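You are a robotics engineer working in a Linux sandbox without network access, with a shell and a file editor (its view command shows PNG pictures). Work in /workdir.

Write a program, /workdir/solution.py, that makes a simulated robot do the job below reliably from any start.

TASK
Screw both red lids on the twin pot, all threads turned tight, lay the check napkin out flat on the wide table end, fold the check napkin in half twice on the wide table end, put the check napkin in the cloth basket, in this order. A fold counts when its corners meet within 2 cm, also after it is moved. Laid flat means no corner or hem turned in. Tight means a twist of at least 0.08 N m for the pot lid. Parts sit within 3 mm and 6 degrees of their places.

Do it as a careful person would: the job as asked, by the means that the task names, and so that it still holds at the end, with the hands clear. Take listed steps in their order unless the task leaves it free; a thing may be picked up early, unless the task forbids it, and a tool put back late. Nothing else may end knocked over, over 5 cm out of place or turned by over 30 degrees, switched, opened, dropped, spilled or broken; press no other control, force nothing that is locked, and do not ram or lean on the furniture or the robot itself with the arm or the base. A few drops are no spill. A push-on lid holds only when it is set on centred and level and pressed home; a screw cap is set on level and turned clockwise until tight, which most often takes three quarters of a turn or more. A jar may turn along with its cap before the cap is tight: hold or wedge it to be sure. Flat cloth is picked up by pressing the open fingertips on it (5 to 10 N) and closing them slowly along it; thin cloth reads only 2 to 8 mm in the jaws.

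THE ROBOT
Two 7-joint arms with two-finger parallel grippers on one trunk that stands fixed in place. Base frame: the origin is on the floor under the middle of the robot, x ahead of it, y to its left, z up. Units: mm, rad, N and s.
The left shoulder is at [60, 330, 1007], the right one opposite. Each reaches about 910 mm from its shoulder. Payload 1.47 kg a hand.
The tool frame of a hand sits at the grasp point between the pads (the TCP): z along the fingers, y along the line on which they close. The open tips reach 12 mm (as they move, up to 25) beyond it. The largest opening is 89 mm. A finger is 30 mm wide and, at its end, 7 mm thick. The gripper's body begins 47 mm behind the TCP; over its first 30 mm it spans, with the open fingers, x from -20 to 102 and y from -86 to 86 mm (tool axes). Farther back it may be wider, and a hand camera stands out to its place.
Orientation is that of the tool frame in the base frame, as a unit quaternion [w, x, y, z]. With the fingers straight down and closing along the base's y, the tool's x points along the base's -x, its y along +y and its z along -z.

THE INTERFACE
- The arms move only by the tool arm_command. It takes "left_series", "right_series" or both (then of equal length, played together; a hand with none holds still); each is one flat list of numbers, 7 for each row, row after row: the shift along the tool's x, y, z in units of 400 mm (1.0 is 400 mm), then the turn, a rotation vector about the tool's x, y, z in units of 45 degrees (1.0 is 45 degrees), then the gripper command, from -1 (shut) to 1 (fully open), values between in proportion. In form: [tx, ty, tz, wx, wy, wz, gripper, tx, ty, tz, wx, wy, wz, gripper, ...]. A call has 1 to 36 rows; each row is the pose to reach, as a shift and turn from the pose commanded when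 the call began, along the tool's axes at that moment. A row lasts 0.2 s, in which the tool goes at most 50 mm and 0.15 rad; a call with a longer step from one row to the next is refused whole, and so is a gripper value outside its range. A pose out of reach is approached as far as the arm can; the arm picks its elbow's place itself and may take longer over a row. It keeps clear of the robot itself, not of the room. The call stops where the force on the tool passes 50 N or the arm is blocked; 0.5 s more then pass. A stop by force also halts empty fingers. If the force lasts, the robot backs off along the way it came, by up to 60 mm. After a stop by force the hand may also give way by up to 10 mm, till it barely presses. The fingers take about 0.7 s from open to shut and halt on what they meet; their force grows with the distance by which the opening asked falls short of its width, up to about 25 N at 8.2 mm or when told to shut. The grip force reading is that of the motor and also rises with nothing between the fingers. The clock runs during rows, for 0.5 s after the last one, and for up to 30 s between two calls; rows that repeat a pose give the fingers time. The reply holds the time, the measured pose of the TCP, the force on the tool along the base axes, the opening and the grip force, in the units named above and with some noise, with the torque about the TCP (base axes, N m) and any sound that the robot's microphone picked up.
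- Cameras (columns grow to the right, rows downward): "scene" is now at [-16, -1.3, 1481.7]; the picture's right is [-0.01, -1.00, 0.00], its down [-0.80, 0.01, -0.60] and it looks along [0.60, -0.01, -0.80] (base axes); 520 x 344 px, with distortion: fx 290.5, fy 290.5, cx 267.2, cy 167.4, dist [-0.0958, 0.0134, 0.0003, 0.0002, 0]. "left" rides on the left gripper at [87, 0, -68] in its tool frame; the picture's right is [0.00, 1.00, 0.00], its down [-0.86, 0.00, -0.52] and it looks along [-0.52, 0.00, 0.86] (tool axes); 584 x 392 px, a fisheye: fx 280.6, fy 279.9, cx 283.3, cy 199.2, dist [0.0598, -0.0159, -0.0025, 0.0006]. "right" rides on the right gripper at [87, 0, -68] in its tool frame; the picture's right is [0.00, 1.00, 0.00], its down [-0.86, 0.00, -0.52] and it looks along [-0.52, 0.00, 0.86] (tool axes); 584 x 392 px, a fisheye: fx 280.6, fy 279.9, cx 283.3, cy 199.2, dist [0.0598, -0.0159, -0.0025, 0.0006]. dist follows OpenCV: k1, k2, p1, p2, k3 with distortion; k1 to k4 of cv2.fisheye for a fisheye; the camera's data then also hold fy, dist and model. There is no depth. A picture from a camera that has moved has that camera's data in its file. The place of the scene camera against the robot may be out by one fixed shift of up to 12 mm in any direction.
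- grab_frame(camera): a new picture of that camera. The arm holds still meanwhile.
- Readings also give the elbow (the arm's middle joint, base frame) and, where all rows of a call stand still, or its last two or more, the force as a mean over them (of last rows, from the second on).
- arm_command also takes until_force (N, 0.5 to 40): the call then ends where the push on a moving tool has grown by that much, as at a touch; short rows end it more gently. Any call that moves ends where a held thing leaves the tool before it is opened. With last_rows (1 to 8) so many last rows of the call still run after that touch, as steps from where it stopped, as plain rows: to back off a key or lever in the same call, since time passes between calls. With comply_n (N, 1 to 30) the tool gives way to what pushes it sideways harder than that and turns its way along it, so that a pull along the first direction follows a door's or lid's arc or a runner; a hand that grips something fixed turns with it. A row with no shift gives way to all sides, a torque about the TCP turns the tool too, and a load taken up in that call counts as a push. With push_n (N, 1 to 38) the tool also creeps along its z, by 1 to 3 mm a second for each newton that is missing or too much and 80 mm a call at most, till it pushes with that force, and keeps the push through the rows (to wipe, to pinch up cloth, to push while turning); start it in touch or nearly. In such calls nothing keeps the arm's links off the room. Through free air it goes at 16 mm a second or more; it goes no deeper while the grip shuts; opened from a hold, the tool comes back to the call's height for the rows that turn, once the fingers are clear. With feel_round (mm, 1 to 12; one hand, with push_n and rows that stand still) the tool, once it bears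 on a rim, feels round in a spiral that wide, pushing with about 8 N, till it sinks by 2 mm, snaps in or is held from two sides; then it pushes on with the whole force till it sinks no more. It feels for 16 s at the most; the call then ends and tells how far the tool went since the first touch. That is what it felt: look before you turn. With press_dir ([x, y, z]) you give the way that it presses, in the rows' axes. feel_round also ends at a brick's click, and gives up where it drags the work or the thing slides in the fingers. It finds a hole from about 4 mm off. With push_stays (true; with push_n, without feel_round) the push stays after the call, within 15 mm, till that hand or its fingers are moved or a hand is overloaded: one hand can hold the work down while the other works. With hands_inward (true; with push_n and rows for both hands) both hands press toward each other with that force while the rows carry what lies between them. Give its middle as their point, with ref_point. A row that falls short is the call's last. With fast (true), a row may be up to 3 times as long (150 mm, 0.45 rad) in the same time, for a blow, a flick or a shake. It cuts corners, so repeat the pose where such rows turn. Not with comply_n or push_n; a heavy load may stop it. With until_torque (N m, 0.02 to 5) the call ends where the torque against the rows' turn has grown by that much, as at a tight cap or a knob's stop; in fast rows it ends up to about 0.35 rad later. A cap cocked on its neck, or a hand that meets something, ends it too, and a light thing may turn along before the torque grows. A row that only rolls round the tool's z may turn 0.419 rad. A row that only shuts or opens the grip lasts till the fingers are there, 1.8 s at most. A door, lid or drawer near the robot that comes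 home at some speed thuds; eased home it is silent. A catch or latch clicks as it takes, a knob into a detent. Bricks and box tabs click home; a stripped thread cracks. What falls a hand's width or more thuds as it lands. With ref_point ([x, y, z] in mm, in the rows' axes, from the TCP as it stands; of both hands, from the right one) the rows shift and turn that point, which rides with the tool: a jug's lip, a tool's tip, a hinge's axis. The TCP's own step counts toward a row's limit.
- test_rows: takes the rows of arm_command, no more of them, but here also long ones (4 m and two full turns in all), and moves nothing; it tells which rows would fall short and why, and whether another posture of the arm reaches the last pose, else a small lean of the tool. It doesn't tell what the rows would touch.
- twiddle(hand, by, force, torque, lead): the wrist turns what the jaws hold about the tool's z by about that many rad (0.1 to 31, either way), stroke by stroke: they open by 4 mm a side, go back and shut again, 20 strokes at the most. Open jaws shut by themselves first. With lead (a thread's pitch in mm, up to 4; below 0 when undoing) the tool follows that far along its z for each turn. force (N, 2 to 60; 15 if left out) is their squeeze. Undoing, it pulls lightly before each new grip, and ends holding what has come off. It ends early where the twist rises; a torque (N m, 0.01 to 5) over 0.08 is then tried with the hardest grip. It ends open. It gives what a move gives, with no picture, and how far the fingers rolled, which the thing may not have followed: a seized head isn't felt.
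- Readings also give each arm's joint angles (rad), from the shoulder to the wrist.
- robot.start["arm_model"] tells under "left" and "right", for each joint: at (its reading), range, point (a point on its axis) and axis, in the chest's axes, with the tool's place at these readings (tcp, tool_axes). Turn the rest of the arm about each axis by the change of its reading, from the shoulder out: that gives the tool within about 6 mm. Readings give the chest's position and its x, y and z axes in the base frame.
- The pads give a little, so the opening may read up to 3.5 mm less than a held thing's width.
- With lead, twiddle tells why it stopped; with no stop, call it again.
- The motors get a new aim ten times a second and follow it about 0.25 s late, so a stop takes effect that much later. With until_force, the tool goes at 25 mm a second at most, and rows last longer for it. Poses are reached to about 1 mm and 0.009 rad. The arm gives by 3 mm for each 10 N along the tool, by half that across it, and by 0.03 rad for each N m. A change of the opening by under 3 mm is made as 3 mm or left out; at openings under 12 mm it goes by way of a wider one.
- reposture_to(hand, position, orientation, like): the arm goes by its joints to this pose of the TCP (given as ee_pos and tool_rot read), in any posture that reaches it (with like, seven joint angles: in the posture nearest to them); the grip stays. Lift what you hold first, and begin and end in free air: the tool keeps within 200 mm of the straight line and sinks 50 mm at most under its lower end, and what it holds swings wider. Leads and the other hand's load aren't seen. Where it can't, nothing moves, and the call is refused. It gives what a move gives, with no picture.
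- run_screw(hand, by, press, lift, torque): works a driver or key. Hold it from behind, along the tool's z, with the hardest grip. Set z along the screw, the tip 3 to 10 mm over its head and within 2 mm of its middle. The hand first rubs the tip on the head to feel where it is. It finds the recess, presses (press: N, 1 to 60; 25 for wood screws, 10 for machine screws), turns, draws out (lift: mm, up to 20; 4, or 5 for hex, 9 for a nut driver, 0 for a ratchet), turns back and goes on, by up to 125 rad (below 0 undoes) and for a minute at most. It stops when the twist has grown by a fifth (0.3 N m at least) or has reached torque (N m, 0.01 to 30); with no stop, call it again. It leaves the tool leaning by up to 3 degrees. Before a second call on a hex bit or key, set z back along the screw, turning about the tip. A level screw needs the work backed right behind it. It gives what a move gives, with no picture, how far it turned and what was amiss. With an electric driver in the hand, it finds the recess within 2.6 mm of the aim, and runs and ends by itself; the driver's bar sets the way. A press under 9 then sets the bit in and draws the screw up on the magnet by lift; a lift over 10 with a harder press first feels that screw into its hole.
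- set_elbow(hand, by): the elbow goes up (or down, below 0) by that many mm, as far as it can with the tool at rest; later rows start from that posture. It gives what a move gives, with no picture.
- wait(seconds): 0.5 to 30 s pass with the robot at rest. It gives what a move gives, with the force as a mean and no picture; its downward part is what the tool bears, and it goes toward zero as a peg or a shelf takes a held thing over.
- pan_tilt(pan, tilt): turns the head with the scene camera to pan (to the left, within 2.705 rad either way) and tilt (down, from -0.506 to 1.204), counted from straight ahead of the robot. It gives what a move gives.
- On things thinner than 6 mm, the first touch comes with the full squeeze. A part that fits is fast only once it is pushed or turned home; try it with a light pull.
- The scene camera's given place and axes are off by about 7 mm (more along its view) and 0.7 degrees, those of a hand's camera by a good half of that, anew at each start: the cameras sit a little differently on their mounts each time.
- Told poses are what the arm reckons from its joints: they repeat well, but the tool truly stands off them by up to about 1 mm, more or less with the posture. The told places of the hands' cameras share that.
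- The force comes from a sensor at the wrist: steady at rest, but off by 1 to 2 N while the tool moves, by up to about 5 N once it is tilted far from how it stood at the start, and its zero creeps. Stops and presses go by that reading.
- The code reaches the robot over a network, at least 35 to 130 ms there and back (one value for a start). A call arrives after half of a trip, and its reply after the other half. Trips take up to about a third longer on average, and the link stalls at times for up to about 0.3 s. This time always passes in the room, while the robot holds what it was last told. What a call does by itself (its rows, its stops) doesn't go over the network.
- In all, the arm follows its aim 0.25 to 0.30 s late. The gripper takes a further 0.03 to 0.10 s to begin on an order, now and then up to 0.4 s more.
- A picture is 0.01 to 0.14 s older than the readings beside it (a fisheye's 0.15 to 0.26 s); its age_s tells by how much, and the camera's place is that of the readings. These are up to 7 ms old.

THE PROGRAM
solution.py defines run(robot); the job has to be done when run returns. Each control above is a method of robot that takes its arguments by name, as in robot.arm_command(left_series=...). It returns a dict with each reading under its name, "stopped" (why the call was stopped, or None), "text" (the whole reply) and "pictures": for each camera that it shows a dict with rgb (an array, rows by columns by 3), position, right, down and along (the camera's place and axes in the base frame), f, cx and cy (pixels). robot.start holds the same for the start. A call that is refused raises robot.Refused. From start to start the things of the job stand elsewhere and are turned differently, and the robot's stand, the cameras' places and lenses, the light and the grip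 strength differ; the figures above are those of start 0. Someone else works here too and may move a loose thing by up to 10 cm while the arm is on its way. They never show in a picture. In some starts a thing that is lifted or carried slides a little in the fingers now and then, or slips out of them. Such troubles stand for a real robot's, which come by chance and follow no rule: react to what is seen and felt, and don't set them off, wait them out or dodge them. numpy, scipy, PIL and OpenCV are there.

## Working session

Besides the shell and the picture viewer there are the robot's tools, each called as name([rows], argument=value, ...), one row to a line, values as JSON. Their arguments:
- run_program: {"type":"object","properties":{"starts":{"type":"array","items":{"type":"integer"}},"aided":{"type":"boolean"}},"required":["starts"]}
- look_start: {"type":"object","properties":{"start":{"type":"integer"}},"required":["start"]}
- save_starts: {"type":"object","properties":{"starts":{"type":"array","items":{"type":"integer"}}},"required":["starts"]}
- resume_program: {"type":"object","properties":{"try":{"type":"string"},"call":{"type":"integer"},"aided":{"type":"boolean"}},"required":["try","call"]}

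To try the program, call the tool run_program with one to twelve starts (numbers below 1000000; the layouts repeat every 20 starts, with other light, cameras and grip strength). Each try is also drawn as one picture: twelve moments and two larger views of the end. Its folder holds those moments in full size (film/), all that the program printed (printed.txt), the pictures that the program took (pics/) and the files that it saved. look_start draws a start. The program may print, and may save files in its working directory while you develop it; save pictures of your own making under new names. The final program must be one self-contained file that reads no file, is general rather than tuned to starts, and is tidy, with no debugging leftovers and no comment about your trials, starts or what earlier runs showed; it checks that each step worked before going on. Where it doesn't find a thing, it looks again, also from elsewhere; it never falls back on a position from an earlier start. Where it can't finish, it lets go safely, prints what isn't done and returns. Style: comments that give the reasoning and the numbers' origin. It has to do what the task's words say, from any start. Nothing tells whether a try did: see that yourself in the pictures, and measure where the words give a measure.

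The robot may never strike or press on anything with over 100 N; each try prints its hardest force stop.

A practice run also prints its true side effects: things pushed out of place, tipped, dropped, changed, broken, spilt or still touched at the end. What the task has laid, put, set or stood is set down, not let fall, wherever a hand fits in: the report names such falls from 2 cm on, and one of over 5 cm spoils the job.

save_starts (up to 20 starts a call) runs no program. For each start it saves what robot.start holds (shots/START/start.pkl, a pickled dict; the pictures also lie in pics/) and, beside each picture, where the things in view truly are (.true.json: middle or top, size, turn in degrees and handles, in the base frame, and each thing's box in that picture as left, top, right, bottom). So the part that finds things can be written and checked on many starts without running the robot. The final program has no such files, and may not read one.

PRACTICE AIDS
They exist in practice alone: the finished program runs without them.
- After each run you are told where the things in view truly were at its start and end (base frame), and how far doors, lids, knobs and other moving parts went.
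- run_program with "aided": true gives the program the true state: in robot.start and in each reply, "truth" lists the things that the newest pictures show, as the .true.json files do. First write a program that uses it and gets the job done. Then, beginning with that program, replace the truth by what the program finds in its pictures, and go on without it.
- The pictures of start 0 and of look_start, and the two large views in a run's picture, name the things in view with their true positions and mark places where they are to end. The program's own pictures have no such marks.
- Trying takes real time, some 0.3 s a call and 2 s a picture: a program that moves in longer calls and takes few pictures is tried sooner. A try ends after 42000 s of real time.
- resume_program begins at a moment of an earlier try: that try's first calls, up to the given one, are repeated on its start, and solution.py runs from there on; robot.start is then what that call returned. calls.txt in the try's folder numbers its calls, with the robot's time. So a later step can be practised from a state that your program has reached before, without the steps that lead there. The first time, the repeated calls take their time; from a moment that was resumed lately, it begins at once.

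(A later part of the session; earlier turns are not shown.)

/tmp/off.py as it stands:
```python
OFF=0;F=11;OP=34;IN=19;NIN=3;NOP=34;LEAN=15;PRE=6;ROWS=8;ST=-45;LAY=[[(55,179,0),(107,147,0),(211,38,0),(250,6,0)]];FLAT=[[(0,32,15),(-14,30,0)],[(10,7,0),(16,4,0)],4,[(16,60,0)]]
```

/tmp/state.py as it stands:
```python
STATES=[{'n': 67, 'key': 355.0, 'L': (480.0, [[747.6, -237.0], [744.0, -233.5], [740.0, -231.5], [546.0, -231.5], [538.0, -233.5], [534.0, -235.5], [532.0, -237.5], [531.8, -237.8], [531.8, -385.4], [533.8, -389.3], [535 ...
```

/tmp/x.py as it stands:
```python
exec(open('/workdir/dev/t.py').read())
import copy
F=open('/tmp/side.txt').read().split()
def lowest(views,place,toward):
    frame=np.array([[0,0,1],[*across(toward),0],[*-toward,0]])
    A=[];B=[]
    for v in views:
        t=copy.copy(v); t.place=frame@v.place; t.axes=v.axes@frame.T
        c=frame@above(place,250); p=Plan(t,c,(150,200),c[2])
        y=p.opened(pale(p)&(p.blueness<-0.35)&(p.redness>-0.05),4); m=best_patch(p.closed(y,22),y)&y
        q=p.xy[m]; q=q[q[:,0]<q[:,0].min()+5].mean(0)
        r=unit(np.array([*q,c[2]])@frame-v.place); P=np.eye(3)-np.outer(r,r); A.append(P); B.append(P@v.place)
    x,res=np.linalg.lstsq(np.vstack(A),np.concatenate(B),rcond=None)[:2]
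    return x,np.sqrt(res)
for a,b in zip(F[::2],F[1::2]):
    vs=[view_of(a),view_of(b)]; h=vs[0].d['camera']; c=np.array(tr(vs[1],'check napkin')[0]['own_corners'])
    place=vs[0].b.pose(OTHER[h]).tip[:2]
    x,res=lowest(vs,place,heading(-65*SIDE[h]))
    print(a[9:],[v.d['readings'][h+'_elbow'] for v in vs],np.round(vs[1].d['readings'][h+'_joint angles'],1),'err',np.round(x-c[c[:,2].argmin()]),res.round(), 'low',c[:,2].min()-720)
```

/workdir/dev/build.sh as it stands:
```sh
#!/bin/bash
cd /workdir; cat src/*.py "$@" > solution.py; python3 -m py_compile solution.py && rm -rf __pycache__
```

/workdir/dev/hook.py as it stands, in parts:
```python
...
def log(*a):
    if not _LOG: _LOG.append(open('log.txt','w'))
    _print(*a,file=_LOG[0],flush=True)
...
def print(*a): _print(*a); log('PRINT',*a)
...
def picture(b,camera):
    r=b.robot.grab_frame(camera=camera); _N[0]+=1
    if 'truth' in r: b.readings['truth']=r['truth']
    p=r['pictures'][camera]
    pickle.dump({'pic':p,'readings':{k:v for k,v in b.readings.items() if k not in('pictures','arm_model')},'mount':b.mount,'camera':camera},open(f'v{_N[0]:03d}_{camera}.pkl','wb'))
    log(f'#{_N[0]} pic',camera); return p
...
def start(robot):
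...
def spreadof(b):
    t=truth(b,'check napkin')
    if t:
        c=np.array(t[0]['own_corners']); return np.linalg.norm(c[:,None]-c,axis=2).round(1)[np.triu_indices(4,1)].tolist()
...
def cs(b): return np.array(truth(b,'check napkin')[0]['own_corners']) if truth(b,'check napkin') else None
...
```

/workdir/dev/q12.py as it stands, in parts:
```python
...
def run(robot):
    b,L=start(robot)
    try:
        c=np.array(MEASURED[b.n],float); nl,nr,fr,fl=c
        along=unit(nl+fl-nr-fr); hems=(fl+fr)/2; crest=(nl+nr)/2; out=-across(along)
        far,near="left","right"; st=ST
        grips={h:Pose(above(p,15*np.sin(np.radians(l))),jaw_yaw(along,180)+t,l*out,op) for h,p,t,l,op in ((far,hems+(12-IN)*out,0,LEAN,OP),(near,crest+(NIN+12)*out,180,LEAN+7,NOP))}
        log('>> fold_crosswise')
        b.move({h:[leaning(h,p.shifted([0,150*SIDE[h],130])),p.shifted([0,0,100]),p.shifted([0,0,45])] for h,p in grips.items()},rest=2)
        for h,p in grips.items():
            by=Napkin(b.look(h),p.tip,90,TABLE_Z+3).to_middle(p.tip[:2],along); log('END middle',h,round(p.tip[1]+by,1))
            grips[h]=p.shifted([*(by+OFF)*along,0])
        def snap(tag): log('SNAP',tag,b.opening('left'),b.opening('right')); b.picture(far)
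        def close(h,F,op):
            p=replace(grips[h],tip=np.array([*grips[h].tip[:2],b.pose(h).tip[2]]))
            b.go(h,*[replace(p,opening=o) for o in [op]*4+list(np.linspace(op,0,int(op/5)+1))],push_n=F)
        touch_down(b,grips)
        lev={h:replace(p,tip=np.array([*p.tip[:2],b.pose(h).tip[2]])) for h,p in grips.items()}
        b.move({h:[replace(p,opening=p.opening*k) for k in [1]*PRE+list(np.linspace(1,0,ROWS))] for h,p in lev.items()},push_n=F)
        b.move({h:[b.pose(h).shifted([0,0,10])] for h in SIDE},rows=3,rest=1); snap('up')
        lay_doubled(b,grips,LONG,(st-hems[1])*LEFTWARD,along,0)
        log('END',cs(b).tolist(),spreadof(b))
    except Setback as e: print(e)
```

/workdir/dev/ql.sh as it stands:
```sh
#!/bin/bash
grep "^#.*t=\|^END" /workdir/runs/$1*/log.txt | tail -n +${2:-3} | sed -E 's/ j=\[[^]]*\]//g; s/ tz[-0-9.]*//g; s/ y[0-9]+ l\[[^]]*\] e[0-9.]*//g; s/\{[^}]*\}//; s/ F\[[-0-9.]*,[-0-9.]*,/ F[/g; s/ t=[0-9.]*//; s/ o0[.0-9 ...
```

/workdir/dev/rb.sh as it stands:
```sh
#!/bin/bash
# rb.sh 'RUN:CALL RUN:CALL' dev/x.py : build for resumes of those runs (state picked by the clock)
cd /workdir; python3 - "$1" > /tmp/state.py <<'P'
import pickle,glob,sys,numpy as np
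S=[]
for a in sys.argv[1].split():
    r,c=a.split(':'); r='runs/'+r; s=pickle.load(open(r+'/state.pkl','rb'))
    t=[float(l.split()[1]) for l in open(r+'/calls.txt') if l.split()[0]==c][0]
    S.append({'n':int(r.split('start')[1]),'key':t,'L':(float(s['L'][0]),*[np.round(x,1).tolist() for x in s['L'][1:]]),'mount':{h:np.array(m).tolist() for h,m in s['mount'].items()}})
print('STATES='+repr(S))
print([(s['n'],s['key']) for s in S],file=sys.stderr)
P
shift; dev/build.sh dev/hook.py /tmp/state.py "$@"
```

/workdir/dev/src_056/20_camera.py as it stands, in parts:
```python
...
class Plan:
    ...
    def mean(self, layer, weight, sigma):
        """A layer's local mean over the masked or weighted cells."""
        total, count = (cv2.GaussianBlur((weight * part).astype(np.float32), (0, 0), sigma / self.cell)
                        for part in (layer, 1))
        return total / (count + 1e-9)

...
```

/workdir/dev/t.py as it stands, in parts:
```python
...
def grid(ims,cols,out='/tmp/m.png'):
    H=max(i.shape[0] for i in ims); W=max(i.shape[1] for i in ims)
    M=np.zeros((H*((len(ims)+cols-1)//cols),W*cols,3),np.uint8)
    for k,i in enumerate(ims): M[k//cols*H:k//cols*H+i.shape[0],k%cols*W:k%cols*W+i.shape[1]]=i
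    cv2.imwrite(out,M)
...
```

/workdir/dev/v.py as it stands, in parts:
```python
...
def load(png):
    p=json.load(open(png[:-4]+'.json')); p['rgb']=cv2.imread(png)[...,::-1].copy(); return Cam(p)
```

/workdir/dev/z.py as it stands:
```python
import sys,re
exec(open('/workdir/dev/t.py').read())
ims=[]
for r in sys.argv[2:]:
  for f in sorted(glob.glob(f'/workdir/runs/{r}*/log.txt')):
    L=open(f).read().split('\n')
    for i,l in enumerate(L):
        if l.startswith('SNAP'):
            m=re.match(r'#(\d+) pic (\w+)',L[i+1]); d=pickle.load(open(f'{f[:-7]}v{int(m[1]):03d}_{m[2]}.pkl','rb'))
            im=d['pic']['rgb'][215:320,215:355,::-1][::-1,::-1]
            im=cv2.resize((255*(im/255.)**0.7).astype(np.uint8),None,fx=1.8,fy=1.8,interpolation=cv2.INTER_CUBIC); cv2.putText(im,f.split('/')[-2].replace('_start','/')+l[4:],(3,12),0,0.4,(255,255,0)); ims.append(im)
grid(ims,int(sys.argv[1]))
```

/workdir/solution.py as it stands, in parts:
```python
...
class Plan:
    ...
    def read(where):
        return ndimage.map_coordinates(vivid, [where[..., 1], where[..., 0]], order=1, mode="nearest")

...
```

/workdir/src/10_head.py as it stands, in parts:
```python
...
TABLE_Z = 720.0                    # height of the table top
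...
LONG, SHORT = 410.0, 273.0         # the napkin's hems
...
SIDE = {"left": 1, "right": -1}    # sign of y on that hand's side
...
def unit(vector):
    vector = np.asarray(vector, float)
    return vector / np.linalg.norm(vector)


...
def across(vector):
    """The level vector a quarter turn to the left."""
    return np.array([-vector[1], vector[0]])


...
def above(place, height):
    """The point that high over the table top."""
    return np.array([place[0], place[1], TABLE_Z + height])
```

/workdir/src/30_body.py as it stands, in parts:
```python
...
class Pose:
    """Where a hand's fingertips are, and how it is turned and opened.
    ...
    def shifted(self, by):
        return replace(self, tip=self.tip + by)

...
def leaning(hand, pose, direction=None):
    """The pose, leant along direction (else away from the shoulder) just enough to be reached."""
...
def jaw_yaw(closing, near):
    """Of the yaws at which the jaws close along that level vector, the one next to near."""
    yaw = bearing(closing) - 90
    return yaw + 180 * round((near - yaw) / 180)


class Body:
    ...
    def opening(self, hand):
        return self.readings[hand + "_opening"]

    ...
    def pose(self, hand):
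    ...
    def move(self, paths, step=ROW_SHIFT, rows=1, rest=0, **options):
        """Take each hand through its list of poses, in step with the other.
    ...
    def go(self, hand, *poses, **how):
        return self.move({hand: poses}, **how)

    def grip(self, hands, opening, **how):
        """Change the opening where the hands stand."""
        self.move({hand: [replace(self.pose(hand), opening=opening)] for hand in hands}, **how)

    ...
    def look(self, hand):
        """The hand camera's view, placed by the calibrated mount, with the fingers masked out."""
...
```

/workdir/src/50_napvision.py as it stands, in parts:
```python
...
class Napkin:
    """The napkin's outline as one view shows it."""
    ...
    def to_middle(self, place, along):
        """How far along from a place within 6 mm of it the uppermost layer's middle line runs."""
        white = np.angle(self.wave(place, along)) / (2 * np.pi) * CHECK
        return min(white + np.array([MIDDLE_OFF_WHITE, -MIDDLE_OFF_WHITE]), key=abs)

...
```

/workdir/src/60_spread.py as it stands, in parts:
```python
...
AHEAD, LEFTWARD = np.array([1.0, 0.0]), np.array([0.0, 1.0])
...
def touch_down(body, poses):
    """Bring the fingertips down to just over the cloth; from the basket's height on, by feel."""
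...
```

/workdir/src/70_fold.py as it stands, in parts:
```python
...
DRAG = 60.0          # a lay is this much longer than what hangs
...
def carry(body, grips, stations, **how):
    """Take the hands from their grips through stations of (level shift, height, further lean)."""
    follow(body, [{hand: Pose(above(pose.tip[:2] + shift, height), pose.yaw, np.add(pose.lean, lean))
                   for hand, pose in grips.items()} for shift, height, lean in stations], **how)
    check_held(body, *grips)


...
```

```bash
cd /workdir; dev/ql.sh 084 4
```

```text
#4 L[638,34,48] op34.4 F[1.3] R[522,35,50] op34.0 F[-0.1] | [[638,246,721],[646,-170,721],[645,-173,722],[641,239,721]] top730
#5 L[638.6,34.8,9.0] op34.4 F[0.8] R[523.1,34.7,11.2] op34.0 F[0.0] | [[638,246,721],[646,-170,721],[645,-173,722],[641,239,721]] top730
#6 L[643.7,32.7,4.4] op3.2 F[13.0] R[530.0,35.7,5.7] op3.6 F[11.8] | [[655,227,721],[647,-158,721],[649,-156,722],[657,220,721]] top739
#7 L[640.8,33.9,5.6] op2.4 F[0.9] R[527.3,35.0,8.0] op3.6 F[0.0] | [[654,226,721],[647,-158,721],[649,-156,722],[656,219,721]] top740
#9 L[638,-49,219] op2.4 F[0.6] R[523,-49,219] op3.6 F[0.0] | [[636,-35,734],[631,-55,733],[648,-52,745],[645,-35,748]] top950
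#10 L[636.1,202.1,12.6] op2.4 F[1.6] R[520.6,203.1,12.9] op3.6 F[0.3] | [[633,6,721],[632,3,721],[645,10,723],[641,22,724]] top748
#11 L[636.4,201.4,12.2] op14.4 F[1.0] R[520.3,202.4,12.7] op14.8 F[0.0] | [[633,6,721],[632,3,721],[645,10,723],[641,22,723]] top748
#12 L[637,188,34] op0.0 F[0.9] R[521,188,36] op0.0 F[0.0] | [[633,6,721],[632,3,721],[645,10,723],[641,22,723]] top748
#13 L[636.0,217.6,7.4] op0.0 F[1.0] R[520.5,218.6,9.8] op0.0 F[0.1] | [[633,6,721],[631,3,721],[650,17,723],[641,22,724]] top750
#14 L[636.9,216.9,5.3] op0.0 F[0.9] R[522.4,219.0,5.6] op0.0 F[3.4] | [[633,6,721],[631,3,721],[649,17,723],[641,22,724]] top750
#15 L[637,218,63] op0.0 F[0.8] R[520,219,63] op0.0 F[-0.2] | [[633,6,721],[631,3,721],[649,17,723],[641,22,724]] top750
END [[633.0, 6.0, 721.0], [631.0, 3.0, 721.0], [649.0, 17.0, 723.0], [641.0, 22.0, 724.0]] [3.6, 19.5, 18.1, 22.9, 21.7, 9.5]
```

```bash
cd /workdir
cat > dev/q13.py <<'E'
MEASURED={67:[[506, 242], [509, -173], [646, -173], [644, 249]],76:[[361, 345], [354, -70], [491, -73], [499, 347]]}
def run(robot):
    b,L=start(robot)
    try:
        c=np.array(MEASURED[b.n],float); nl,nr,fr,fl=c
        along=unit(nl+fl-nr-fr); hems=(fl+fr)/2; crest=(nl+nr)/2; out=-across(along)
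        far,near='left','right'; st=ST
        grips={h:Pose(above(p,15*np.sin(np.radians(l))),jaw_yaw(along,180)+t,l*out,op) for h,p,t,l,op in ((far,hems+(12-IN)*out,0,LEAN,OP),(near,crest+(NIN+12)*out,180,LEAN+7,NOP))}
        log('>> fold_crosswise')
        b.move({h:[leaning(h,p.shifted([0,150*SIDE[h],130])),p.shifted([0,0,100]),p.shifted([0,0,45])] for h,p in grips.items()},rest=2)
        for h,p in grips.items():
            by=Napkin(b.look(h),p.tip,90,TABLE_Z+3).to_middle(p.tip[:2],along); log('END middle',h,round(p.tip[1]+by,1))
            grips[h]=p.shifted([*(by+OFF)*along,0])
        def snap(tag): log('SNAP',tag,b.opening('left'),b.opening('right')); b.picture(far)
        touch_down(b,grips)
        lev={h:replace(p,tip=np.array([*p.tip[:2],b.pose(h).tip[2]])) for h,p in grips.items()}
        b.move({h:[replace(p,opening=p.opening*k) for k in [1]*PRE+list(np.linspace(1,0,ROWS))] for h,p in lev.items()},push_n=F)
        b.move({h:[replace(p.shifted([0,0,LIFT]),opening=0)] for h,p in grips.items()},step=6,rest=1); snap('up')
        for h in (far,near):
            b.grip([h],ROP)
            if h==far: snap('open')
            p=replace(grips[h].shifted([0,0,LIFT-DEEP]),opening=ROP)
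            b.go(h,p,step=6)
            if h==far: snap('down')
            b.go(h,replace(p,opening=0),rows=5)
        snap('held')
        crest=OP/2+DEEP; raised=max(p.tip[2] for p in grips.values())-TABLE_Z; depth=LONG/2-crest; s0=(st-hems[1])*LEFTWARD
        carry(b,grips,[(0,raised+depth+28,0),(s0,raised+depth+24,0)],step=25,rest=2)
        carry(b,grips,[(s0+share*(depth+DRAG)*along,raised+height,0) for share,height in ((0.22,depth-10),(0.43,depth-42),(0.85,depth/5),(1,6))],step=16)
        b.grip(grips,28)
        base={h:replace(b.pose(h),tip=np.array([*b.pose(h).tip[:2],p.tip[2]])) for h,p in grips.items()}
        for part in FLAT:
            if isinstance(part,int): b.move({h:[b.pose(h)] for h in base},rows=4,push_n=part)
            else: b.move({h:[replace(p.shifted([*a*along,z]),opening=o) for a,z,o in part] for h,p in base.items()},step=8)
        log('END',cs(b).tolist(),spreadof(b))
    except Setback as e: print(e)
E
echo 'OFF=0;F=11;OP=32;IN=19;NIN=3;NOP=32;LEAN=15;PRE=6;ROWS=8;ST=-45;LIFT=32;DEEP=18;ROP=24;FLAT=[[(0,28,28),(20,26,28)],[(42,5,28)],[(42,60,28)]]' > /tmp/off.py
dev/rb.sh '060_start67:164' /tmp/off.py dev/q13.py
```

```text
[(67, 355.0)]
```

resume_program(try="060_start67", call=164, aided=true)

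```text
start 67: the program ran to its end; ended at 417 s after 23 calls; force stops 0; side effects: none; picture: runs/085_start67/film.png
truly, at the start (base frame, mm): twin pot middle [690.0, -310.0, 759.0], turned -90.0 degrees; pot lid middle [585.0, -265.0, 731.0], turned -90.0 degrees; pot lid middle [585.0, -355.0, 731.0], turned -90.0 degrees; check napkin middle [681.0, 20.0, 739.0], its own corners [[618.0, 74.0, 724.0], [660.0, -60.0, 731.0], [633.0, -91.0, 738.0], [725.0, 94.0, 721.0]], 30% lying open; wide table end top [665.0, 0.0, 720.0], turned 90.0 degrees; cloth basket top [643.0, 409.0, 724.0], turned -89.0 degrees; dish cloth middle [581.0, -601.0, 723.0], its own corners [[644.0, -657.0, 721.0], [645.0, -650.0, 723.0], [642.0, -650.0, 724.0], [639.0, -655.0, 725.0]], 27% lying open; cloth basket middle [643.0, 409.0, 737.0], turned -89.0 degrees; food container middle [760.0, -590.0, 746.0], turned 94.0 degrees
truly, at the end (base frame, mm): twin pot middle [692.0, -311.0, 759.0], turned -94.0 degrees; pot lid middle [695.0, -270.0, 790.0], turned -98.0 degrees; pot lid middle [690.0, -352.0, 790.0], turned -94.0 degrees; check napkin middle [575.0, 103.0, 724.0], its own corners [[633.0, -5.0, 721.0], [618.0, -10.0, 721.0], [650.0, 15.0, 725.0], [654.0, 22.0, 726.0]], 27% lying open; wide table end top [665.0, 0.0, 720.0], turned 90.0 degrees; cloth basket top [643.0, 409.0, 724.0], turned -89.0 degrees; cloth basket middle [643.0, 409.0, 737.0], turned -89.0 degrees; pastry brush middle [795.0, 540.0, 726.0], turned -94.0 degrees; ribbed bowl middle [1020.0, 279.0, 761.0], turned 90.0 degrees; wide bowl middle [1012.0, 123.0, 761.0], turned 90.0 degrees; pastry wrapper middle [1048.0, 138.0, 730.0], its own corners [[1067.0, 118.0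, 740.0], [1058.0, 161.0, 747.0], [1031.0, 157.0, 724.0], [1031.0, 112.0, 724.0]], 93% lying open
```

```bash
cd /workdir; dev/ql.sh 085 4; python3 dev/z.py 2 085
```

```text
#4 L[638,34,49] op32.0 F[1.1] R[523,35,51] op32.4 F[0.1] | [[638,246,721],[646,-170,721],[645,-173,722],[641,239,721]] top730
#5 L[637.6,33.7,9.0] op32.0 F[0.8] R[523.1,34.3,10.7] op32.4 F[0.0] | [[638,246,721],[646,-170,721],[645,-173,722],[641,239,721]] top730
#6 L[644.5,31.7,4.5] op2.8 F[10.6] R[529.7,38.8,5.7] op2.4 F[13.1] | [[657,225,721],[641,-159,721],[640,-159,722],[658,219,721]] top736
#7 L[636,36,28] op2.0 F[0.9] R[521,31,29] op2.4 F[0.0] | [[641,222,721],[643,-156,721],[643,-155,722],[642,216,721]] top759
#9 L[636,36,28] op24.0 F[0.8] | [[641,222,721],[643,-156,721],[643,-155,722],[642,216,721]] top758
#11 L[637,34,18] op24.0 F[1.0] | [[641,222,721],[643,-156,721],[643,-155,722],[642,216,721]] top758
#13 L[638,34,18] op2.0 F[1.1] | [[642,218,721],[643,-155,721],[655,-144,721],[643,212,721]] top759
#14 R[521,31,29] op24.4 F[0.0] | [[642,218,721],[643,-155,721],[655,-144,721],[643,212,721]] top759
#15 R[523,35,20] op24.4 F[-0.2] | [[642,218,721],[643,-155,721],[655,-144,721],[643,212,721]] top759
#16 R[523,35,19] op3.2 F[0.0] | [[640,218,721],[624,-154,721],[636,-145,721],[642,211,721]] top759
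#18 L[638,-48,201] op2.0 F[0.5] R[522,-49,201] op3.2 F[-0.2] | [[636,-35,722],[620,-38,720],[650,-55,738],[654,-34,745]] top941
#19 L[637.4,180.9,12.2] op2.0 F[4.0] R[519.7,183.3,12.3] op3.6 F[0.1] | [[633,-5,721],[615,-15,721],[642,3,721],[652,23,728]] top752
#20 L[636.4,181.3,10.8] op28.0 F[0.8] R[519.6,183.2,12.1] op28.4 F[-0.1] | [[633,-5,721],[615,-15,721],[642,3,721],[652,23,728]] top753
#21 L[637,201,30] op28.0 F[0.9] R[520,203,32] op28.4 F[0.0] | [[633,-5,721],[615,-15,721],[642,3,721],[652,23,728]] top748
#22 L[635.8,222.6,8.7] op28.0 F[0.7] R[519.0,225.9,10.5] op28.4 F[0.6] | [[633,-5,721],[618,-10,721],[650,15,725],[654,22,726]] top751
#23 L[636,224,64] op28.0 F[1.1] R[520,225,65] op28.4 F[-0.2] | [[633,-5,721],[618,-10,721],[650,15,725],[654,22,726]] top751
END [[633.0, -5.0, 721.0], [618.0, -10.0, 721.0], [650.0, 15.0, 725.0], [654.0, 22.0, 726.0]] [15.8, 26.6, 34.6, 40.8, 48.4, 8.1]
```

View /tmp/m.png

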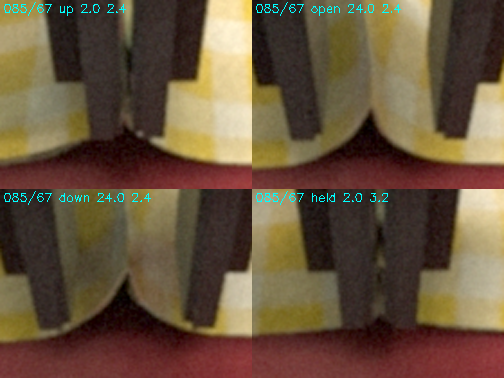

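```bash
cd /workdir; cat > /tmp/zz.py <<'E'
exec(open('/workdir/dev/t.py').read())
ims=[]
for f in sorted(glob.glob('/workdir/runs/085*/v0*_left.pkl'))[1:]:
    d=pickle.load(open(f,'rb')); im=d['pic']['rgb'][195:300,205:365,::-1][::-1,::-1]
    im=cv2.resize((255*(im/255.)**0.6).astype(np.uint8),None,fx=3.4,fy=3.4,interpolation=cv2.INTER_CUBIC); ims.append(im)
grid(ims,2)
E
python3 /tmp/zz.py; ls dev; sed -n '/def run/,$p' runs/067*/solution.py 2>/dev/null | tail -32
```

```text
after.py
arm.py
base.py
blunt.py
both.sh
build.sh
c1.py
c2.py
cal.py
cal2.py
col.py
corn.py
corn2.py
curl.py
e1.py
e10.py
e2.py
e3.py
e4.py
e5.py
e6.py
e7.py
e8.py
e9.py
ed.py
elbow.py
fan.py
fl.py
full.py
hook.py
i1.py
k1.py
k2.py
k3.py
k4.py
k5.py
k6.py
l1.py
lag.py
lg.sh
lg2.sh
mk.sh
mont.py
n1.py
n2.py
n3.py
n4.py
n5.py
p1.py
p2.py
ph.py
pv.py
q1.py
q10.py
q11.py
q12.py
q13.py
q2.py
q3.py
q4.py
q5.py
q6.py
q7.py
q8.py
q9.py
ql.sh
raw.py
rb.sh
s1.py
sc.py
snap.py
snap2.py
src_056
step.sh
sv.py
sv2.py
t.py
top.sh
tr1.py
v.py
z.py
def hem_at(b,hand,place,outward):
    v=b.look(hand); p=Plan(v,place,50,TABLE_Z+1.5,0.5)
    m=best_patch(p.opened(pale(p),2)); m=p.opened(pale(p),2)
    edge=m&~p.shrunk(m,1)&p.grown(p.opened(p.seen&(p.redness>0.6),2),2)
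    q=p.xy[edge]-place; q=q[np.abs(q@across(outward))<40]
    return float(np.median(q@outward)),len(q)
def carry(body, grips, stations, **how):
    follow(body, [{hand: Pose(above(pose.tip[:2] + shift, height+pose.tip[2]-TABLE_Z), pose.yaw, np.add(pose.lean, lean))
                   for hand, pose in grips.items()} for shift, height, lean in stations], **how)
    check_held(body, *grips)
def run(robot):
    b,L=start(robot)
    try:
        c=np.array(MEASURED[b.n],float)+[0,OFF]; nl,nr,fr,fl=c
        along=unit(nl+fl-nr-fr); inward=across(along); mid=c.mean(0)
        log('>> fold_crosswise')
        def snap(tag): log('SNAP',tag,b.opening('left'),b.opening('right')); b.picture('left')
        hems=(fl+fr)/2-along
        def G(hems,crest):
            return {h:Pose(above(p,15*np.sin(np.radians(l))),jaw_yaw(along,180)+t,-l*inward,OP) for h,p,t,l in (('left',hems-(12-IN)*inward,0,LEAN),('right',crest,180,LEAN+5))}
        g=G(hems,hems+126*inward)
        b.move({h:[leaning(h,p.shifted([0,150*SIDE[h],130]))] for h,p in g.items()})
        b.move({h:[p.shifted([0,0,100]),p.shifted([0,0,14])] for h,p in g.items()},rest=3)
        d,n=hem_at(b,'left',hems,-inward); e,m=hem_at(b,'right',hems+138*inward,inward); log('END hem',d,n,'crest',e,m)
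        g=G(hems-d*inward,hems+(138+e-NIN-12)*inward)
        b.move({h:[p.shifted([0,0,5])] for h,p in g.items()},rows=2)
        lev={h:replace(p,tip=np.array([*p.tip[:2],b.pose(h).tip[2]])) for h,p in g.items()}
        b.move({h:[replace(p,opening=o) for o in [OP]*5+list(np.linspace(OP,0,7))] for h,p in lev.items()},push_n=F); snap('shut')
        b.move({h:[b.pose(h).shifted([0,0,12])] for h in SIDE},rows=3,rest=2); snap('up')
        lay_doubled(b,g,LONG,(-32-hems[1])*LEFTWARD,along,0)
        log('END',cs(b).tolist(),spreadof(b))
    except Setback as e: print(e)
```

View /tmp/m.png

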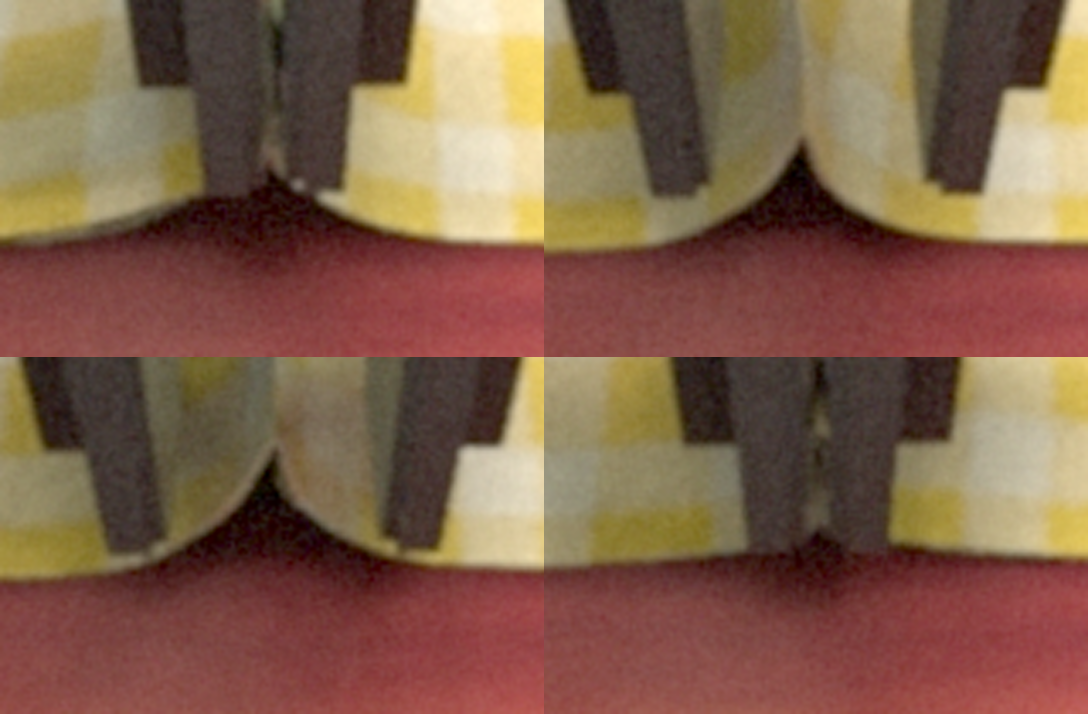

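```bash
cd /workdir
for f in runs/05[6-9]_*/log.txt runs/06[01]_*/log.txt; do python3 - $f <<'P'
import sys,re
L=open(sys.argv[1]).read().split('\n'); out=[]
for i,l in enumerate(L):
    if l.startswith('>> fold_crosswise'):
        prev=[x for x in L[:i] if x.startswith('TRUE')][-1]
        nxt=[x for x in L[i:i+25] if x.startswith('TRUE') or x.startswith('PRINT')]
        ops=[re.findall(r'op([\d.]+)',x) for x in L[i:i+9] if 'push_n' in x]
        hang=[x.split('|')[-1] for x in L[i:i+12] if 'top9' in x]
        print(sys.argv[1][5:16],ops,hang[:1],nxt[0][:130] if nxt else '')
P
done; sed -n '/def fold_crosswise/,/^# A fold/p' dev/src_056/70_fold.py
```

```text
056_start60 [['6.7', '2.9', '759']] [' [[548,-25,733],[537,-40,731],[543,-47,734],[543,-15,736]] top941 o0.05'] TRUE [[551, 18, 725], [544, 13, 723], [545, 12, 726], [548, 20, 724]] [8.8, 8.5, 3.7, 3.3, 8.1, 8.8] top 737.0 0.26
056_start60 [['8.4', '6.1', '758']] [' [[532,-34,726],[543,-45,734],[547,-50,736],[540,-31,747]] top939 o0.05'] TRUE [[539, 13, 723], [547, 18, 724], [547, 18, 728], [547, 29, 726]] [9.5, 10.7, 18.1, 4.0, 11.2, 11.2] top 735.0 0.26
056_start61 [] [] PRINT napkin: the arm fell short
056_start62 [['10.8', '2.9', '758']] [' [[478,7,721],[494,-2,737],[495,-4,735],[492,10,737]] top941 o0.05'] TRUE [[475, 32, 724], [487, 44, 726], [486, 41, 729], [485, 55, 729]] [17.1, 15.1, 25.6, 4.4, 11.6, 14.0] top 737.0 0.26
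056_start64 [['8.9', '2.9', '759']] [' [[544,30,734],[535,29,729],[547,10,736],[543,36,736]] top941 o0.05'] TRUE [[548, 83, 724], [542, 76, 722], [551, 81, 726], [549, 85, 723]] [9.4, 4.1, 2.4, 11.0, 11.4, 5.4] top 737.0 0.26
056_start66 [] [] PRINT napkin: the arm fell short
056_start66 [] [] PRINT napkin: the arm fell short
056_start67 [['10.0', '4.0', '757']] [' [[656,-28,723],[639,-33,735],[642,-36,738],[654,-27,740]] top940 o0.05'] TRUE [[655, 15, 721], [638, 21, 723], [640, 21, 724], [647, 38, 722]] [18.1, 16.4, 24.4, 2.2, 19.3, 18.5] top 743.0 0.26
056_start67 [['3.6', '3.6', '758']] [' [[658,-30,727],[641,-39,736],[641,-43,739],[659,-20,750]] top941 o0.05'] TRUE [[656, 20, 722], [638, 24, 724], [637, 24, 726], [651, 46, 722]] [18.5, 19.8, 26.5, 2.2, 25.6, 26.4] top 742.0 0.27
056_start69 [['3.2', '7.6', '759']] [' [[649,61,738],[631,17,739],[634,31,738],[622,40,731]] top942 o0.05'] TRUE [[644, 104, 721], [624, 93, 727], [626, 93, 722], [609, 97, 723]] [23.6, 21.1, 35.7, 5.4, 16.0, 17.5] top 738.0 0.27
056_start69 [['9.9', '10.3', '749']] [' [[620,81,721],[624,35,725],[645,27,738],[636,64,731]] top931 o0.07'] TRUE [[617, 100, 721], [624, 84, 724], [646, 95, 722], [626, 122, 721]] [17.7, 29.4, 23.8, 24.7, 38.2, 33.6] top 744.0 0.25
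056_start71 [['8.8', '4.0', '757']] [' [[582,-30,726],[587,-37,735],[598,-46,735],[587,-19,738]] top940 o0.05'] TRUE [[583, 7, 722], [591, 14, 721], [594, 10, 730], [590, 22, 727]] [10.7, 13.9, 17.3, 10.3, 10.0, 13.0] top 736.0 0.26
056_start73 [] [] PRINT napkin: the arm fell short
056_start73 [] [] PRINT napkin: the arm fell short
056_start76 [['11.1', '9.7', '756']] [' [[499,98,737],[513,62,738],[503,69,725],[484,79,742]] top939 o0.05'] PRINT napkin: the arm fell short
056_start76 [['10.1', '11.1', '751']] [' [[499,77,740],[498,61,728],[477,87,722],[469,74,736]] top934 o0.06'] PRINT napkin: stopped in row 9 (left hand): the arm was blocked (arm near the other arm); the commanded pose is now the measured o
060_start67 [['9.6', '6.8', '751']] [' [[579,19,721],[584,-12,721],[639,-40,739],[639,-31,730]] top935 o0.08'] TRUE [[580, 23, 721], [578, -3, 721], [642, 18, 725], [640, 17, 725]] [26.1, 62.3, 60.4, 67.5, 65.3, 2.2] top 752.0 0.27
061_start76 [['3.6', '5.2', '759']] [' [[502,-25,739],[498,-65,740],[486,-54,728],[494,-46,740]] top941 o0.05'] TRUE [[504, 11, 721], [498, 1, 725], [491, -6, 722], [497, 8, 727]] [12.3, 21.4, 9.7, 10.3, 7.3, 16.0] top 744.0 0.25
def fold_crosswise(body, layout, corners):
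    """Fold the strip in half. The hands stand one behind the other, their cameras turned outward.

    The lower layer lags some 8 mm behind the upper one, so only wide open fingers gather both."""
    near_left, near_right, far_right, far_left = corners
    hems = (far_left + far_right) / 2
    along = across(unit(hems - (near_left + near_right) / 2))
    hems -= along    # the half that ends up underneath goes the longer way round the crest
    middle = layout.spot(0)[1]
    outer = "left" if middle > 0 else "right"
    far = pinch_pose(layout, outer, hems + 17 * across(along), along, OPEN, yaw=180)
    # The near hand leans out of the far one's way, and so touches with its fingers' near corners.
    lean = np.subtract(far.lean, 10 * across(along))
    near = Pose(above(hems + (SHORT / 2 - 20) * across(along), 15 * np.sin(np.radians(np.hypot(*lean)))),
                far.yaw + 180 * SIDE[outer], lean, OPEN)
    grips = {outer: far, OTHER[outer]: near}
    body.move({hand: [leaning(hand, pose.shifted([0, 150 * SIDE[hand], 130]))] for hand, pose in grips.items()})
    pinch(body, grips, force=5)
    # The sweep, 220 long, lies toward the far hand's shoulder, but ends 70 short of the basket.
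    start = middle + min(50 * SIDE[outer] - 105, layout.gap / 2 - 290)
    lay_doubled(body, grips, LONG, (start - hems[1]) * LEFTWARD, along, 0)
    part_hands(body, *SIDE)


# A fold's outline is as much too large as its layers lie askew. With the corners met, the round
```

```bash
cd /workdir; cat > dev/q14.py <<'E'
MEASURED={67:[[506, 242], [509, -173], [646, -173], [644, 249]],76:[[361, 345], [354, -70], [491, -73], [499, 347]]}
def run(robot):
    b,L=start(robot)
    try:
        c=np.array(MEASURED[b.n],float); nl,nr,fr,fl=c
        along=unit(nl+fl-nr-fr); hems=(fl+fr)/2; crest=(nl+nr)/2; out=-across(along)
        far,near='left','right'
        grips={h:Pose(above(p,15*np.sin(np.radians(l))),jaw_yaw(along,180)+t,l*out,op) for h,p,t,l,op in ((far,hems+(12-IN)*out,0,LEAN,OP),(near,crest+(NIN+12)*out,180,NLEAN,NOP))}
        if b.n==67: grips={h:replace(p,tip=np.array([p.tip[0],34.2,p.tip[2]])) for h,p in grips.items()}
        b.move({h:[leaning(h,p.shifted([0,150*SIDE[h],130]))] for h,p in grips.items()})
        touch_down(b,grips)
        def here(h,k): return replace(b.pose(h),opening=grips[h].opening*k)
        def jaws(ks,**how): b.move({h:[here(h,k) for k in ks] for h in SIDE},**how)
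        def lift(z,**how): b.move({h:[b.pose(h).shifted([0,0,z])] for h in SIDE},**how)
        SHUT=list(np.linspace(1,0,8))
        exec(STEPS)
        raised=max(p.tip[2] for p in grips.values())-TABLE_Z
        b.move({h:[replace(p.shifted([0,0,222+(TILT if h==near else 0)]),opening=0)] for h,p in grips.items()},step=25,rest=3)
        o=cs(b); log('END sag',(o[2:].mean(0)-o[:2].mean(0)).round(1),'inner',(o[0]-o[1]).round(),'outer',(o[3]-o[2]).round())
    except Setback as e: print(e)
E
cat > /tmp/off.py <<'E'
OP=NOP=32;IN=19;NIN=3;LEAN=15;NLEAN=22;TILT=0
STEPS="jaws([1]*6+SHUT,push_n=11); lift(36,step=8); lift(-21,step=8); jaws([0]*4,push_n=6); jaws(SHUT[::-1],push_n=6); jaws([1]*2+SHUT,push_n=8); lift(16,rows=3)"
E
dev/rb.sh '060_start67:164' /tmp/off.py dev/q14.py
```

```text
[(67, 355.0)]
```

resume_program(try="060_start67", call=164, aided=true)

```text
start 67: the program ran to its end; ended at 397 s after 11 calls; force stops 0; side effects: cover cloth is still touched; picture: runs/086_start67/film.png
truly, at the start (base frame, mm): twin pot middle [690.0, -310.0, 759.0], turned -90.0 degrees; pot lid middle [585.0, -265.0, 731.0], turned -90.0 degrees; pot lid middle [585.0, -355.0, 731.0], turned -90.0 degrees; check napkin middle [681.0, 20.0, 739.0], its own corners [[618.0, 74.0, 724.0], [660.0, -60.0, 731.0], [633.0, -91.0, 738.0], [725.0, 94.0, 721.0]], 30% lying open; wide table end top [665.0, 0.0, 720.0], turned 90.0 degrees; cloth basket top [643.0, 409.0, 724.0], turned -89.0 degrees; dish cloth middle [581.0, -601.0, 723.0], its own corners [[644.0, -657.0, 721.0], [645.0, -650.0, 723.0], [642.0, -650.0, 724.0], [639.0, -655.0, 725.0]], 27% lying open; cloth basket middle [643.0, 409.0, 737.0], turned -89.0 degrees; food container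 middle [760.0, -590.0, 746.0], turned 94.0 degrees
truly, at the end (base frame, mm): twin pot middle [692.0, -311.0, 759.0], turned -94.0 degrees; pot lid middle [695.0, -270.0, 790.0], turned -98.0 degrees; pot lid middle [690.0, -352.0, 790.0], turned -94.0 degrees; check napkin middle [581.0, 34.0, 850.0], its own corners [[644.0, 42.0, 748.0], [642.0, 24.0, 749.0], [648.0, 24.0, 755.0], [646.0, 48.0, 757.0]], 6% lying open; wide table end top [665.0, 0.0, 720.0], turned 90.0 degrees; cloth basket top [643.0, 409.0, 724.0], turned -89.0 degrees; pot tray middle [637.0, -311.0, 726.0], turned -90.0 degrees; wide bowl middle [1012.0, 123.0, 761.0], turned 90.0 degrees; cloth basket middle [643.0, 409.0, 737.0], turned -89.0 degrees
```

```bash
cd /workdir; dev/ql.sh 086 3
```

```text
#3 L[637.3,34.0,10.0] op32.0 F[1.0] R[522.7,34.2,11.3] op32.4 F[0.1] | [[638,246,721],[646,-170,721],[645,-173,722],[641,239,721]] top730
#4 L[644.1,32.4,4.5] op4.0 F[11.1] R[530.7,36.2,5.6] op2.8 F[12.1] | [[654,224,721],[645,-160,721],[643,-161,722],[656,218,721]] top737
#5 L[642,34,31] op2.0 F[0.8] R[528,35,33] op2.8 F[-0.1] | [[650,222,721],[647,-154,721],[646,-155,722],[652,216,721]] top763
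#6 L[642.0,33.9,10.7] op2.4 F[1.2] R[528.5,34.1,12.7] op2.8 F[0.1] | [[650,222,721],[647,-155,721],[646,-156,722],[652,216,721]] top744
#7 L[643.1,33.4,6.9] op2.4 F[3.1] R[531.9,34.9,5.6] op2.8 F[3.2] | [[650,223,721],[647,-157,721],[646,-158,722],[652,217,721]] top740
#8 L[645.0,32.7,4.6] op31.6 F[6.2] R[534.1,35.6,5.0] op32.4 F[4.9] | [[650,225,721],[647,-165,721],[646,-165,722],[652,219,721]] top740
#9 L[646.4,33.2,4.4] op2.4 F[8.1] R[535.4,35.3,5.1] op4.0 F[9.6] | [[652,225,721],[653,-158,721],[651,-159,722],[654,219,721]] top738
#10 L[644.5,34.0,14.8] op2.4 F[0.8] R[533.6,34.7,14.6] op3.6 F[-0.2] | [[652,225,721],[653,-157,721],[652,-159,722],[654,219,721]] top747
#11 L[638,34,226] op2.4 F[0.8] R[523,35,228] op3.6 F[-0.3] | [[644,42,748],[642,25,749],[648,24,755],[646,48,757]] top957
END sag [4. 2.5 7.5] inner [ 2. 17. -1.] outer [-2. 24. 2.]
```

```bash
cd /workdir
cat > /tmp/off.py <<'E'
OP=NOP=32;IN=19;NIN=3;LEAN=4;NLEAN=14;TILT=0
STEPS="b.go(near,here(near,1),rows=7,push_n=11); b.go(far,here(far,1),rows=9,push_n=3); jaws(SHUT); lift(16,rows=3)"
E
dev/rb.sh '060_start67:164' /tmp/off.py dev/q14.py
```

```text
[(67, 355.0)]
```

resume_program(try="060_start67", call=164, aided=true)

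```text
start 67: the program ran to its end; ended at 381 s after 8 calls; force stops 0; side effects: cover cloth is still touched; picture: runs/087_start67/film.png
truly, at the start (base frame, mm): twin pot middle [690.0, -310.0, 759.0], turned -90.0 degrees; pot lid middle [585.0, -265.0, 731.0], turned -90.0 degrees; pot lid middle [585.0, -355.0, 731.0], turned -90.0 degrees; check napkin middle [681.0, 20.0, 739.0], its own corners [[618.0, 74.0, 724.0], [660.0, -60.0, 731.0], [633.0, -91.0, 738.0], [725.0, 94.0, 721.0]], 30% lying open; wide table end top [665.0, 0.0, 720.0], turned 90.0 degrees; cloth basket top [643.0, 409.0, 724.0], turned -89.0 degrees; dish cloth middle [581.0, -601.0, 723.0], its own corners [[644.0, -657.0, 721.0], [645.0, -650.0, 723.0], [642.0, -650.0, 724.0], [639.0, -655.0, 725.0]], 27% lying open; cloth basket middle [643.0, 409.0, 737.0], turned -89.0 degrees; food container middle [760.0, -590.0, 746.0], turned 94.0 degrees
truly, at the end (base frame, mm): twin pot middle [692.0, -311.0, 759.0], turned -94.0 degrees; pot lid middle [695.0, -270.0, 790.0], turned -98.0 degrees; pot lid middle [690.0, -352.0, 790.0], turned -94.0 degrees; check napkin middle [561.0, 33.0, 844.0], its own corners [[564.0, 46.0, 721.0], [566.0, 18.0, 723.0], [637.0, 22.0, 751.0], [634.0, 42.0, 752.0]], 7% lying open; wide table end top [665.0, 0.0, 720.0], turned 90.0 degrees; cloth basket top [643.0, 409.0, 724.0], turned -89.0 degrees; pot tray middle [637.0, -311.0, 726.0], turned -90.0 degrees; wide bowl middle [1012.0, 123.0, 761.0], turned 90.0 degrees; cloth basket middle [643.0, 409.0, 737.0], turned -89.0 degrees
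```

```bash
cd /workdir; dev/ql.sh 087 3
```

```text
#3 L[636.9,33.0,5.7] op32.0 F[0.6] R[522.2,34.3,9.1] op32.4 F[-0.1] | [[638,246,721],[646,-170,721],[645,-173,722],[641,239,721]] top729
#4 R[527.1,35.8,3.8] op31.2 F[11.1] | [[638,246,721],[645,-170,721],[644,-172,723],[641,239,721]] top729
#5 L[637.8,33.0,1.8] op32.0 F[2.9] | [[638,246,721],[645,-170,721],[644,-172,722],[641,239,721]] top729
#6 L[637.5,33.1,1.7] op2.0 F[3.5] R[527.7,35.7,3.6] op3.6 F[10.3] | [[637,233,721],[644,-158,721],[644,-158,723],[639,226,721]] top738
#7 L[637,33,17] op2.0 F[0.6] R[525.6,34.0,12.2] op3.2 F[0.0] | [[637,232,721],[644,-158,721],[644,-158,722],[639,224,721]] top748
#8 L[637,33,224] op2.0 F[0.7] R[523,34,226] op3.2 F[0.0] | [[564,46,721],[566,20,723],[637,24,751],[634,42,752]] top957
END sag [70.5 0. 29.5] inner [-2. 26. -2.] outer [-3. 18. 1.]
```

```bash
cd /workdir
cat > /tmp/off.py <<'E'
OP=NOP=32;IN=19;NIN=3;LEAN=15;NLEAN=22;TILT=0
STEPS="jaws([1]*6+SHUT,push_n=15); lift(20,rows=3)"
E
dev/rb.sh '060_start67:164' /tmp/off.py dev/q14.py
```

```text
[(67, 355.0)]
```

resume_program(try="060_start67", call=164, aided=true)

```text
start 67: the program ran to its end; ended at 376 s after 6 calls; force stops 0; side effects: cover cloth is still touched; picture: runs/088_start67/film.png
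truly, at the start (base frame, mm): twin pot middle [690.0, -310.0, 759.0], turned -90.0 degrees; pot lid middle [585.0, -265.0, 731.0], turned -90.0 degrees; pot lid middle [585.0, -355.0, 731.0], turned -90.0 degrees; check napkin middle [681.0, 20.0, 739.0], its own corners [[618.0, 74.0, 724.0], [660.0, -60.0, 731.0], [633.0, -91.0, 738.0], [725.0, 94.0, 721.0]], 30% lying open; wide table end top [665.0, 0.0, 720.0], turned 90.0 degrees; cloth basket top [643.0, 409.0, 724.0], turned -89.0 degrees; dish cloth middle [581.0, -601.0, 723.0], its own corners [[644.0, -657.0, 721.0], [645.0, -650.0, 723.0], [642.0, -650.0, 724.0], [639.0, -655.0, 725.0]], 27% lying open; cloth basket middle [643.0, 409.0, 737.0], turned -89.0 degrees; food container middle [760.0, -590.0, 746.0], turned 94.0 degrees
truly, at the end (base frame, mm): twin pot middle [692.0, -311.0, 759.0], turned -94.0 degrees; pot lid middle [695.0, -270.0, 790.0], turned -98.0 degrees; pot lid middle [690.0, -352.0, 790.0], turned -94.0 degrees; check napkin middle [581.0, 34.0, 850.0], its own corners [[645.0, 41.0, 748.0], [644.0, 30.0, 751.0], [648.0, 27.0, 755.0], [645.0, 43.0, 754.0]], 5% lying open; wide table end top [665.0, 0.0, 720.0], turned 90.0 degrees; cloth basket top [643.0, 409.0, 724.0], turned -89.0 degrees; pot tray middle [637.0, -311.0, 726.0], turned -90.0 degrees; wide bowl middle [1012.0, 123.0, 761.0], turned 90.0 degrees; cloth basket middle [643.0, 409.0, 737.0], turned -89.0 degrees
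```

```bash
cd /workdir; dev/ql.sh 088 3
```

```text
#3 L[637.0,34.6,10.2] op32.0 F[0.9] R[522.7,33.9,10.6] op32.4 F[-0.1] | [[638,246,721],[646,-170,721],[645,-173,722],[641,239,721]] top729
#4 L[645.5,31.7,4.3] op3.2 F[15.1] R[531.8,36.7,5.5] op3.2 F[15.8] | [[656,226,721],[642,-159,721],[639,-161,722],[658,220,721]] top736
#5 L[642.0,34.6,12.7] op2.8 F[1.1] R[529.4,33.9,14.7] op2.8 F[-0.4] | [[654,225,721],[643,-158,721],[642,-158,722],[655,219,721]] top745
#6 L[637,35,226] op2.8 F[0.8] R[522,34,227] op2.8 F[-0.4] | [[645,43,748],[644,30,751],[648,27,755],[645,44,754]] top958
END sag [ 2. -1. 5.] inner [ 1. 13. -3.] outer [-3. 17. -1.]
```

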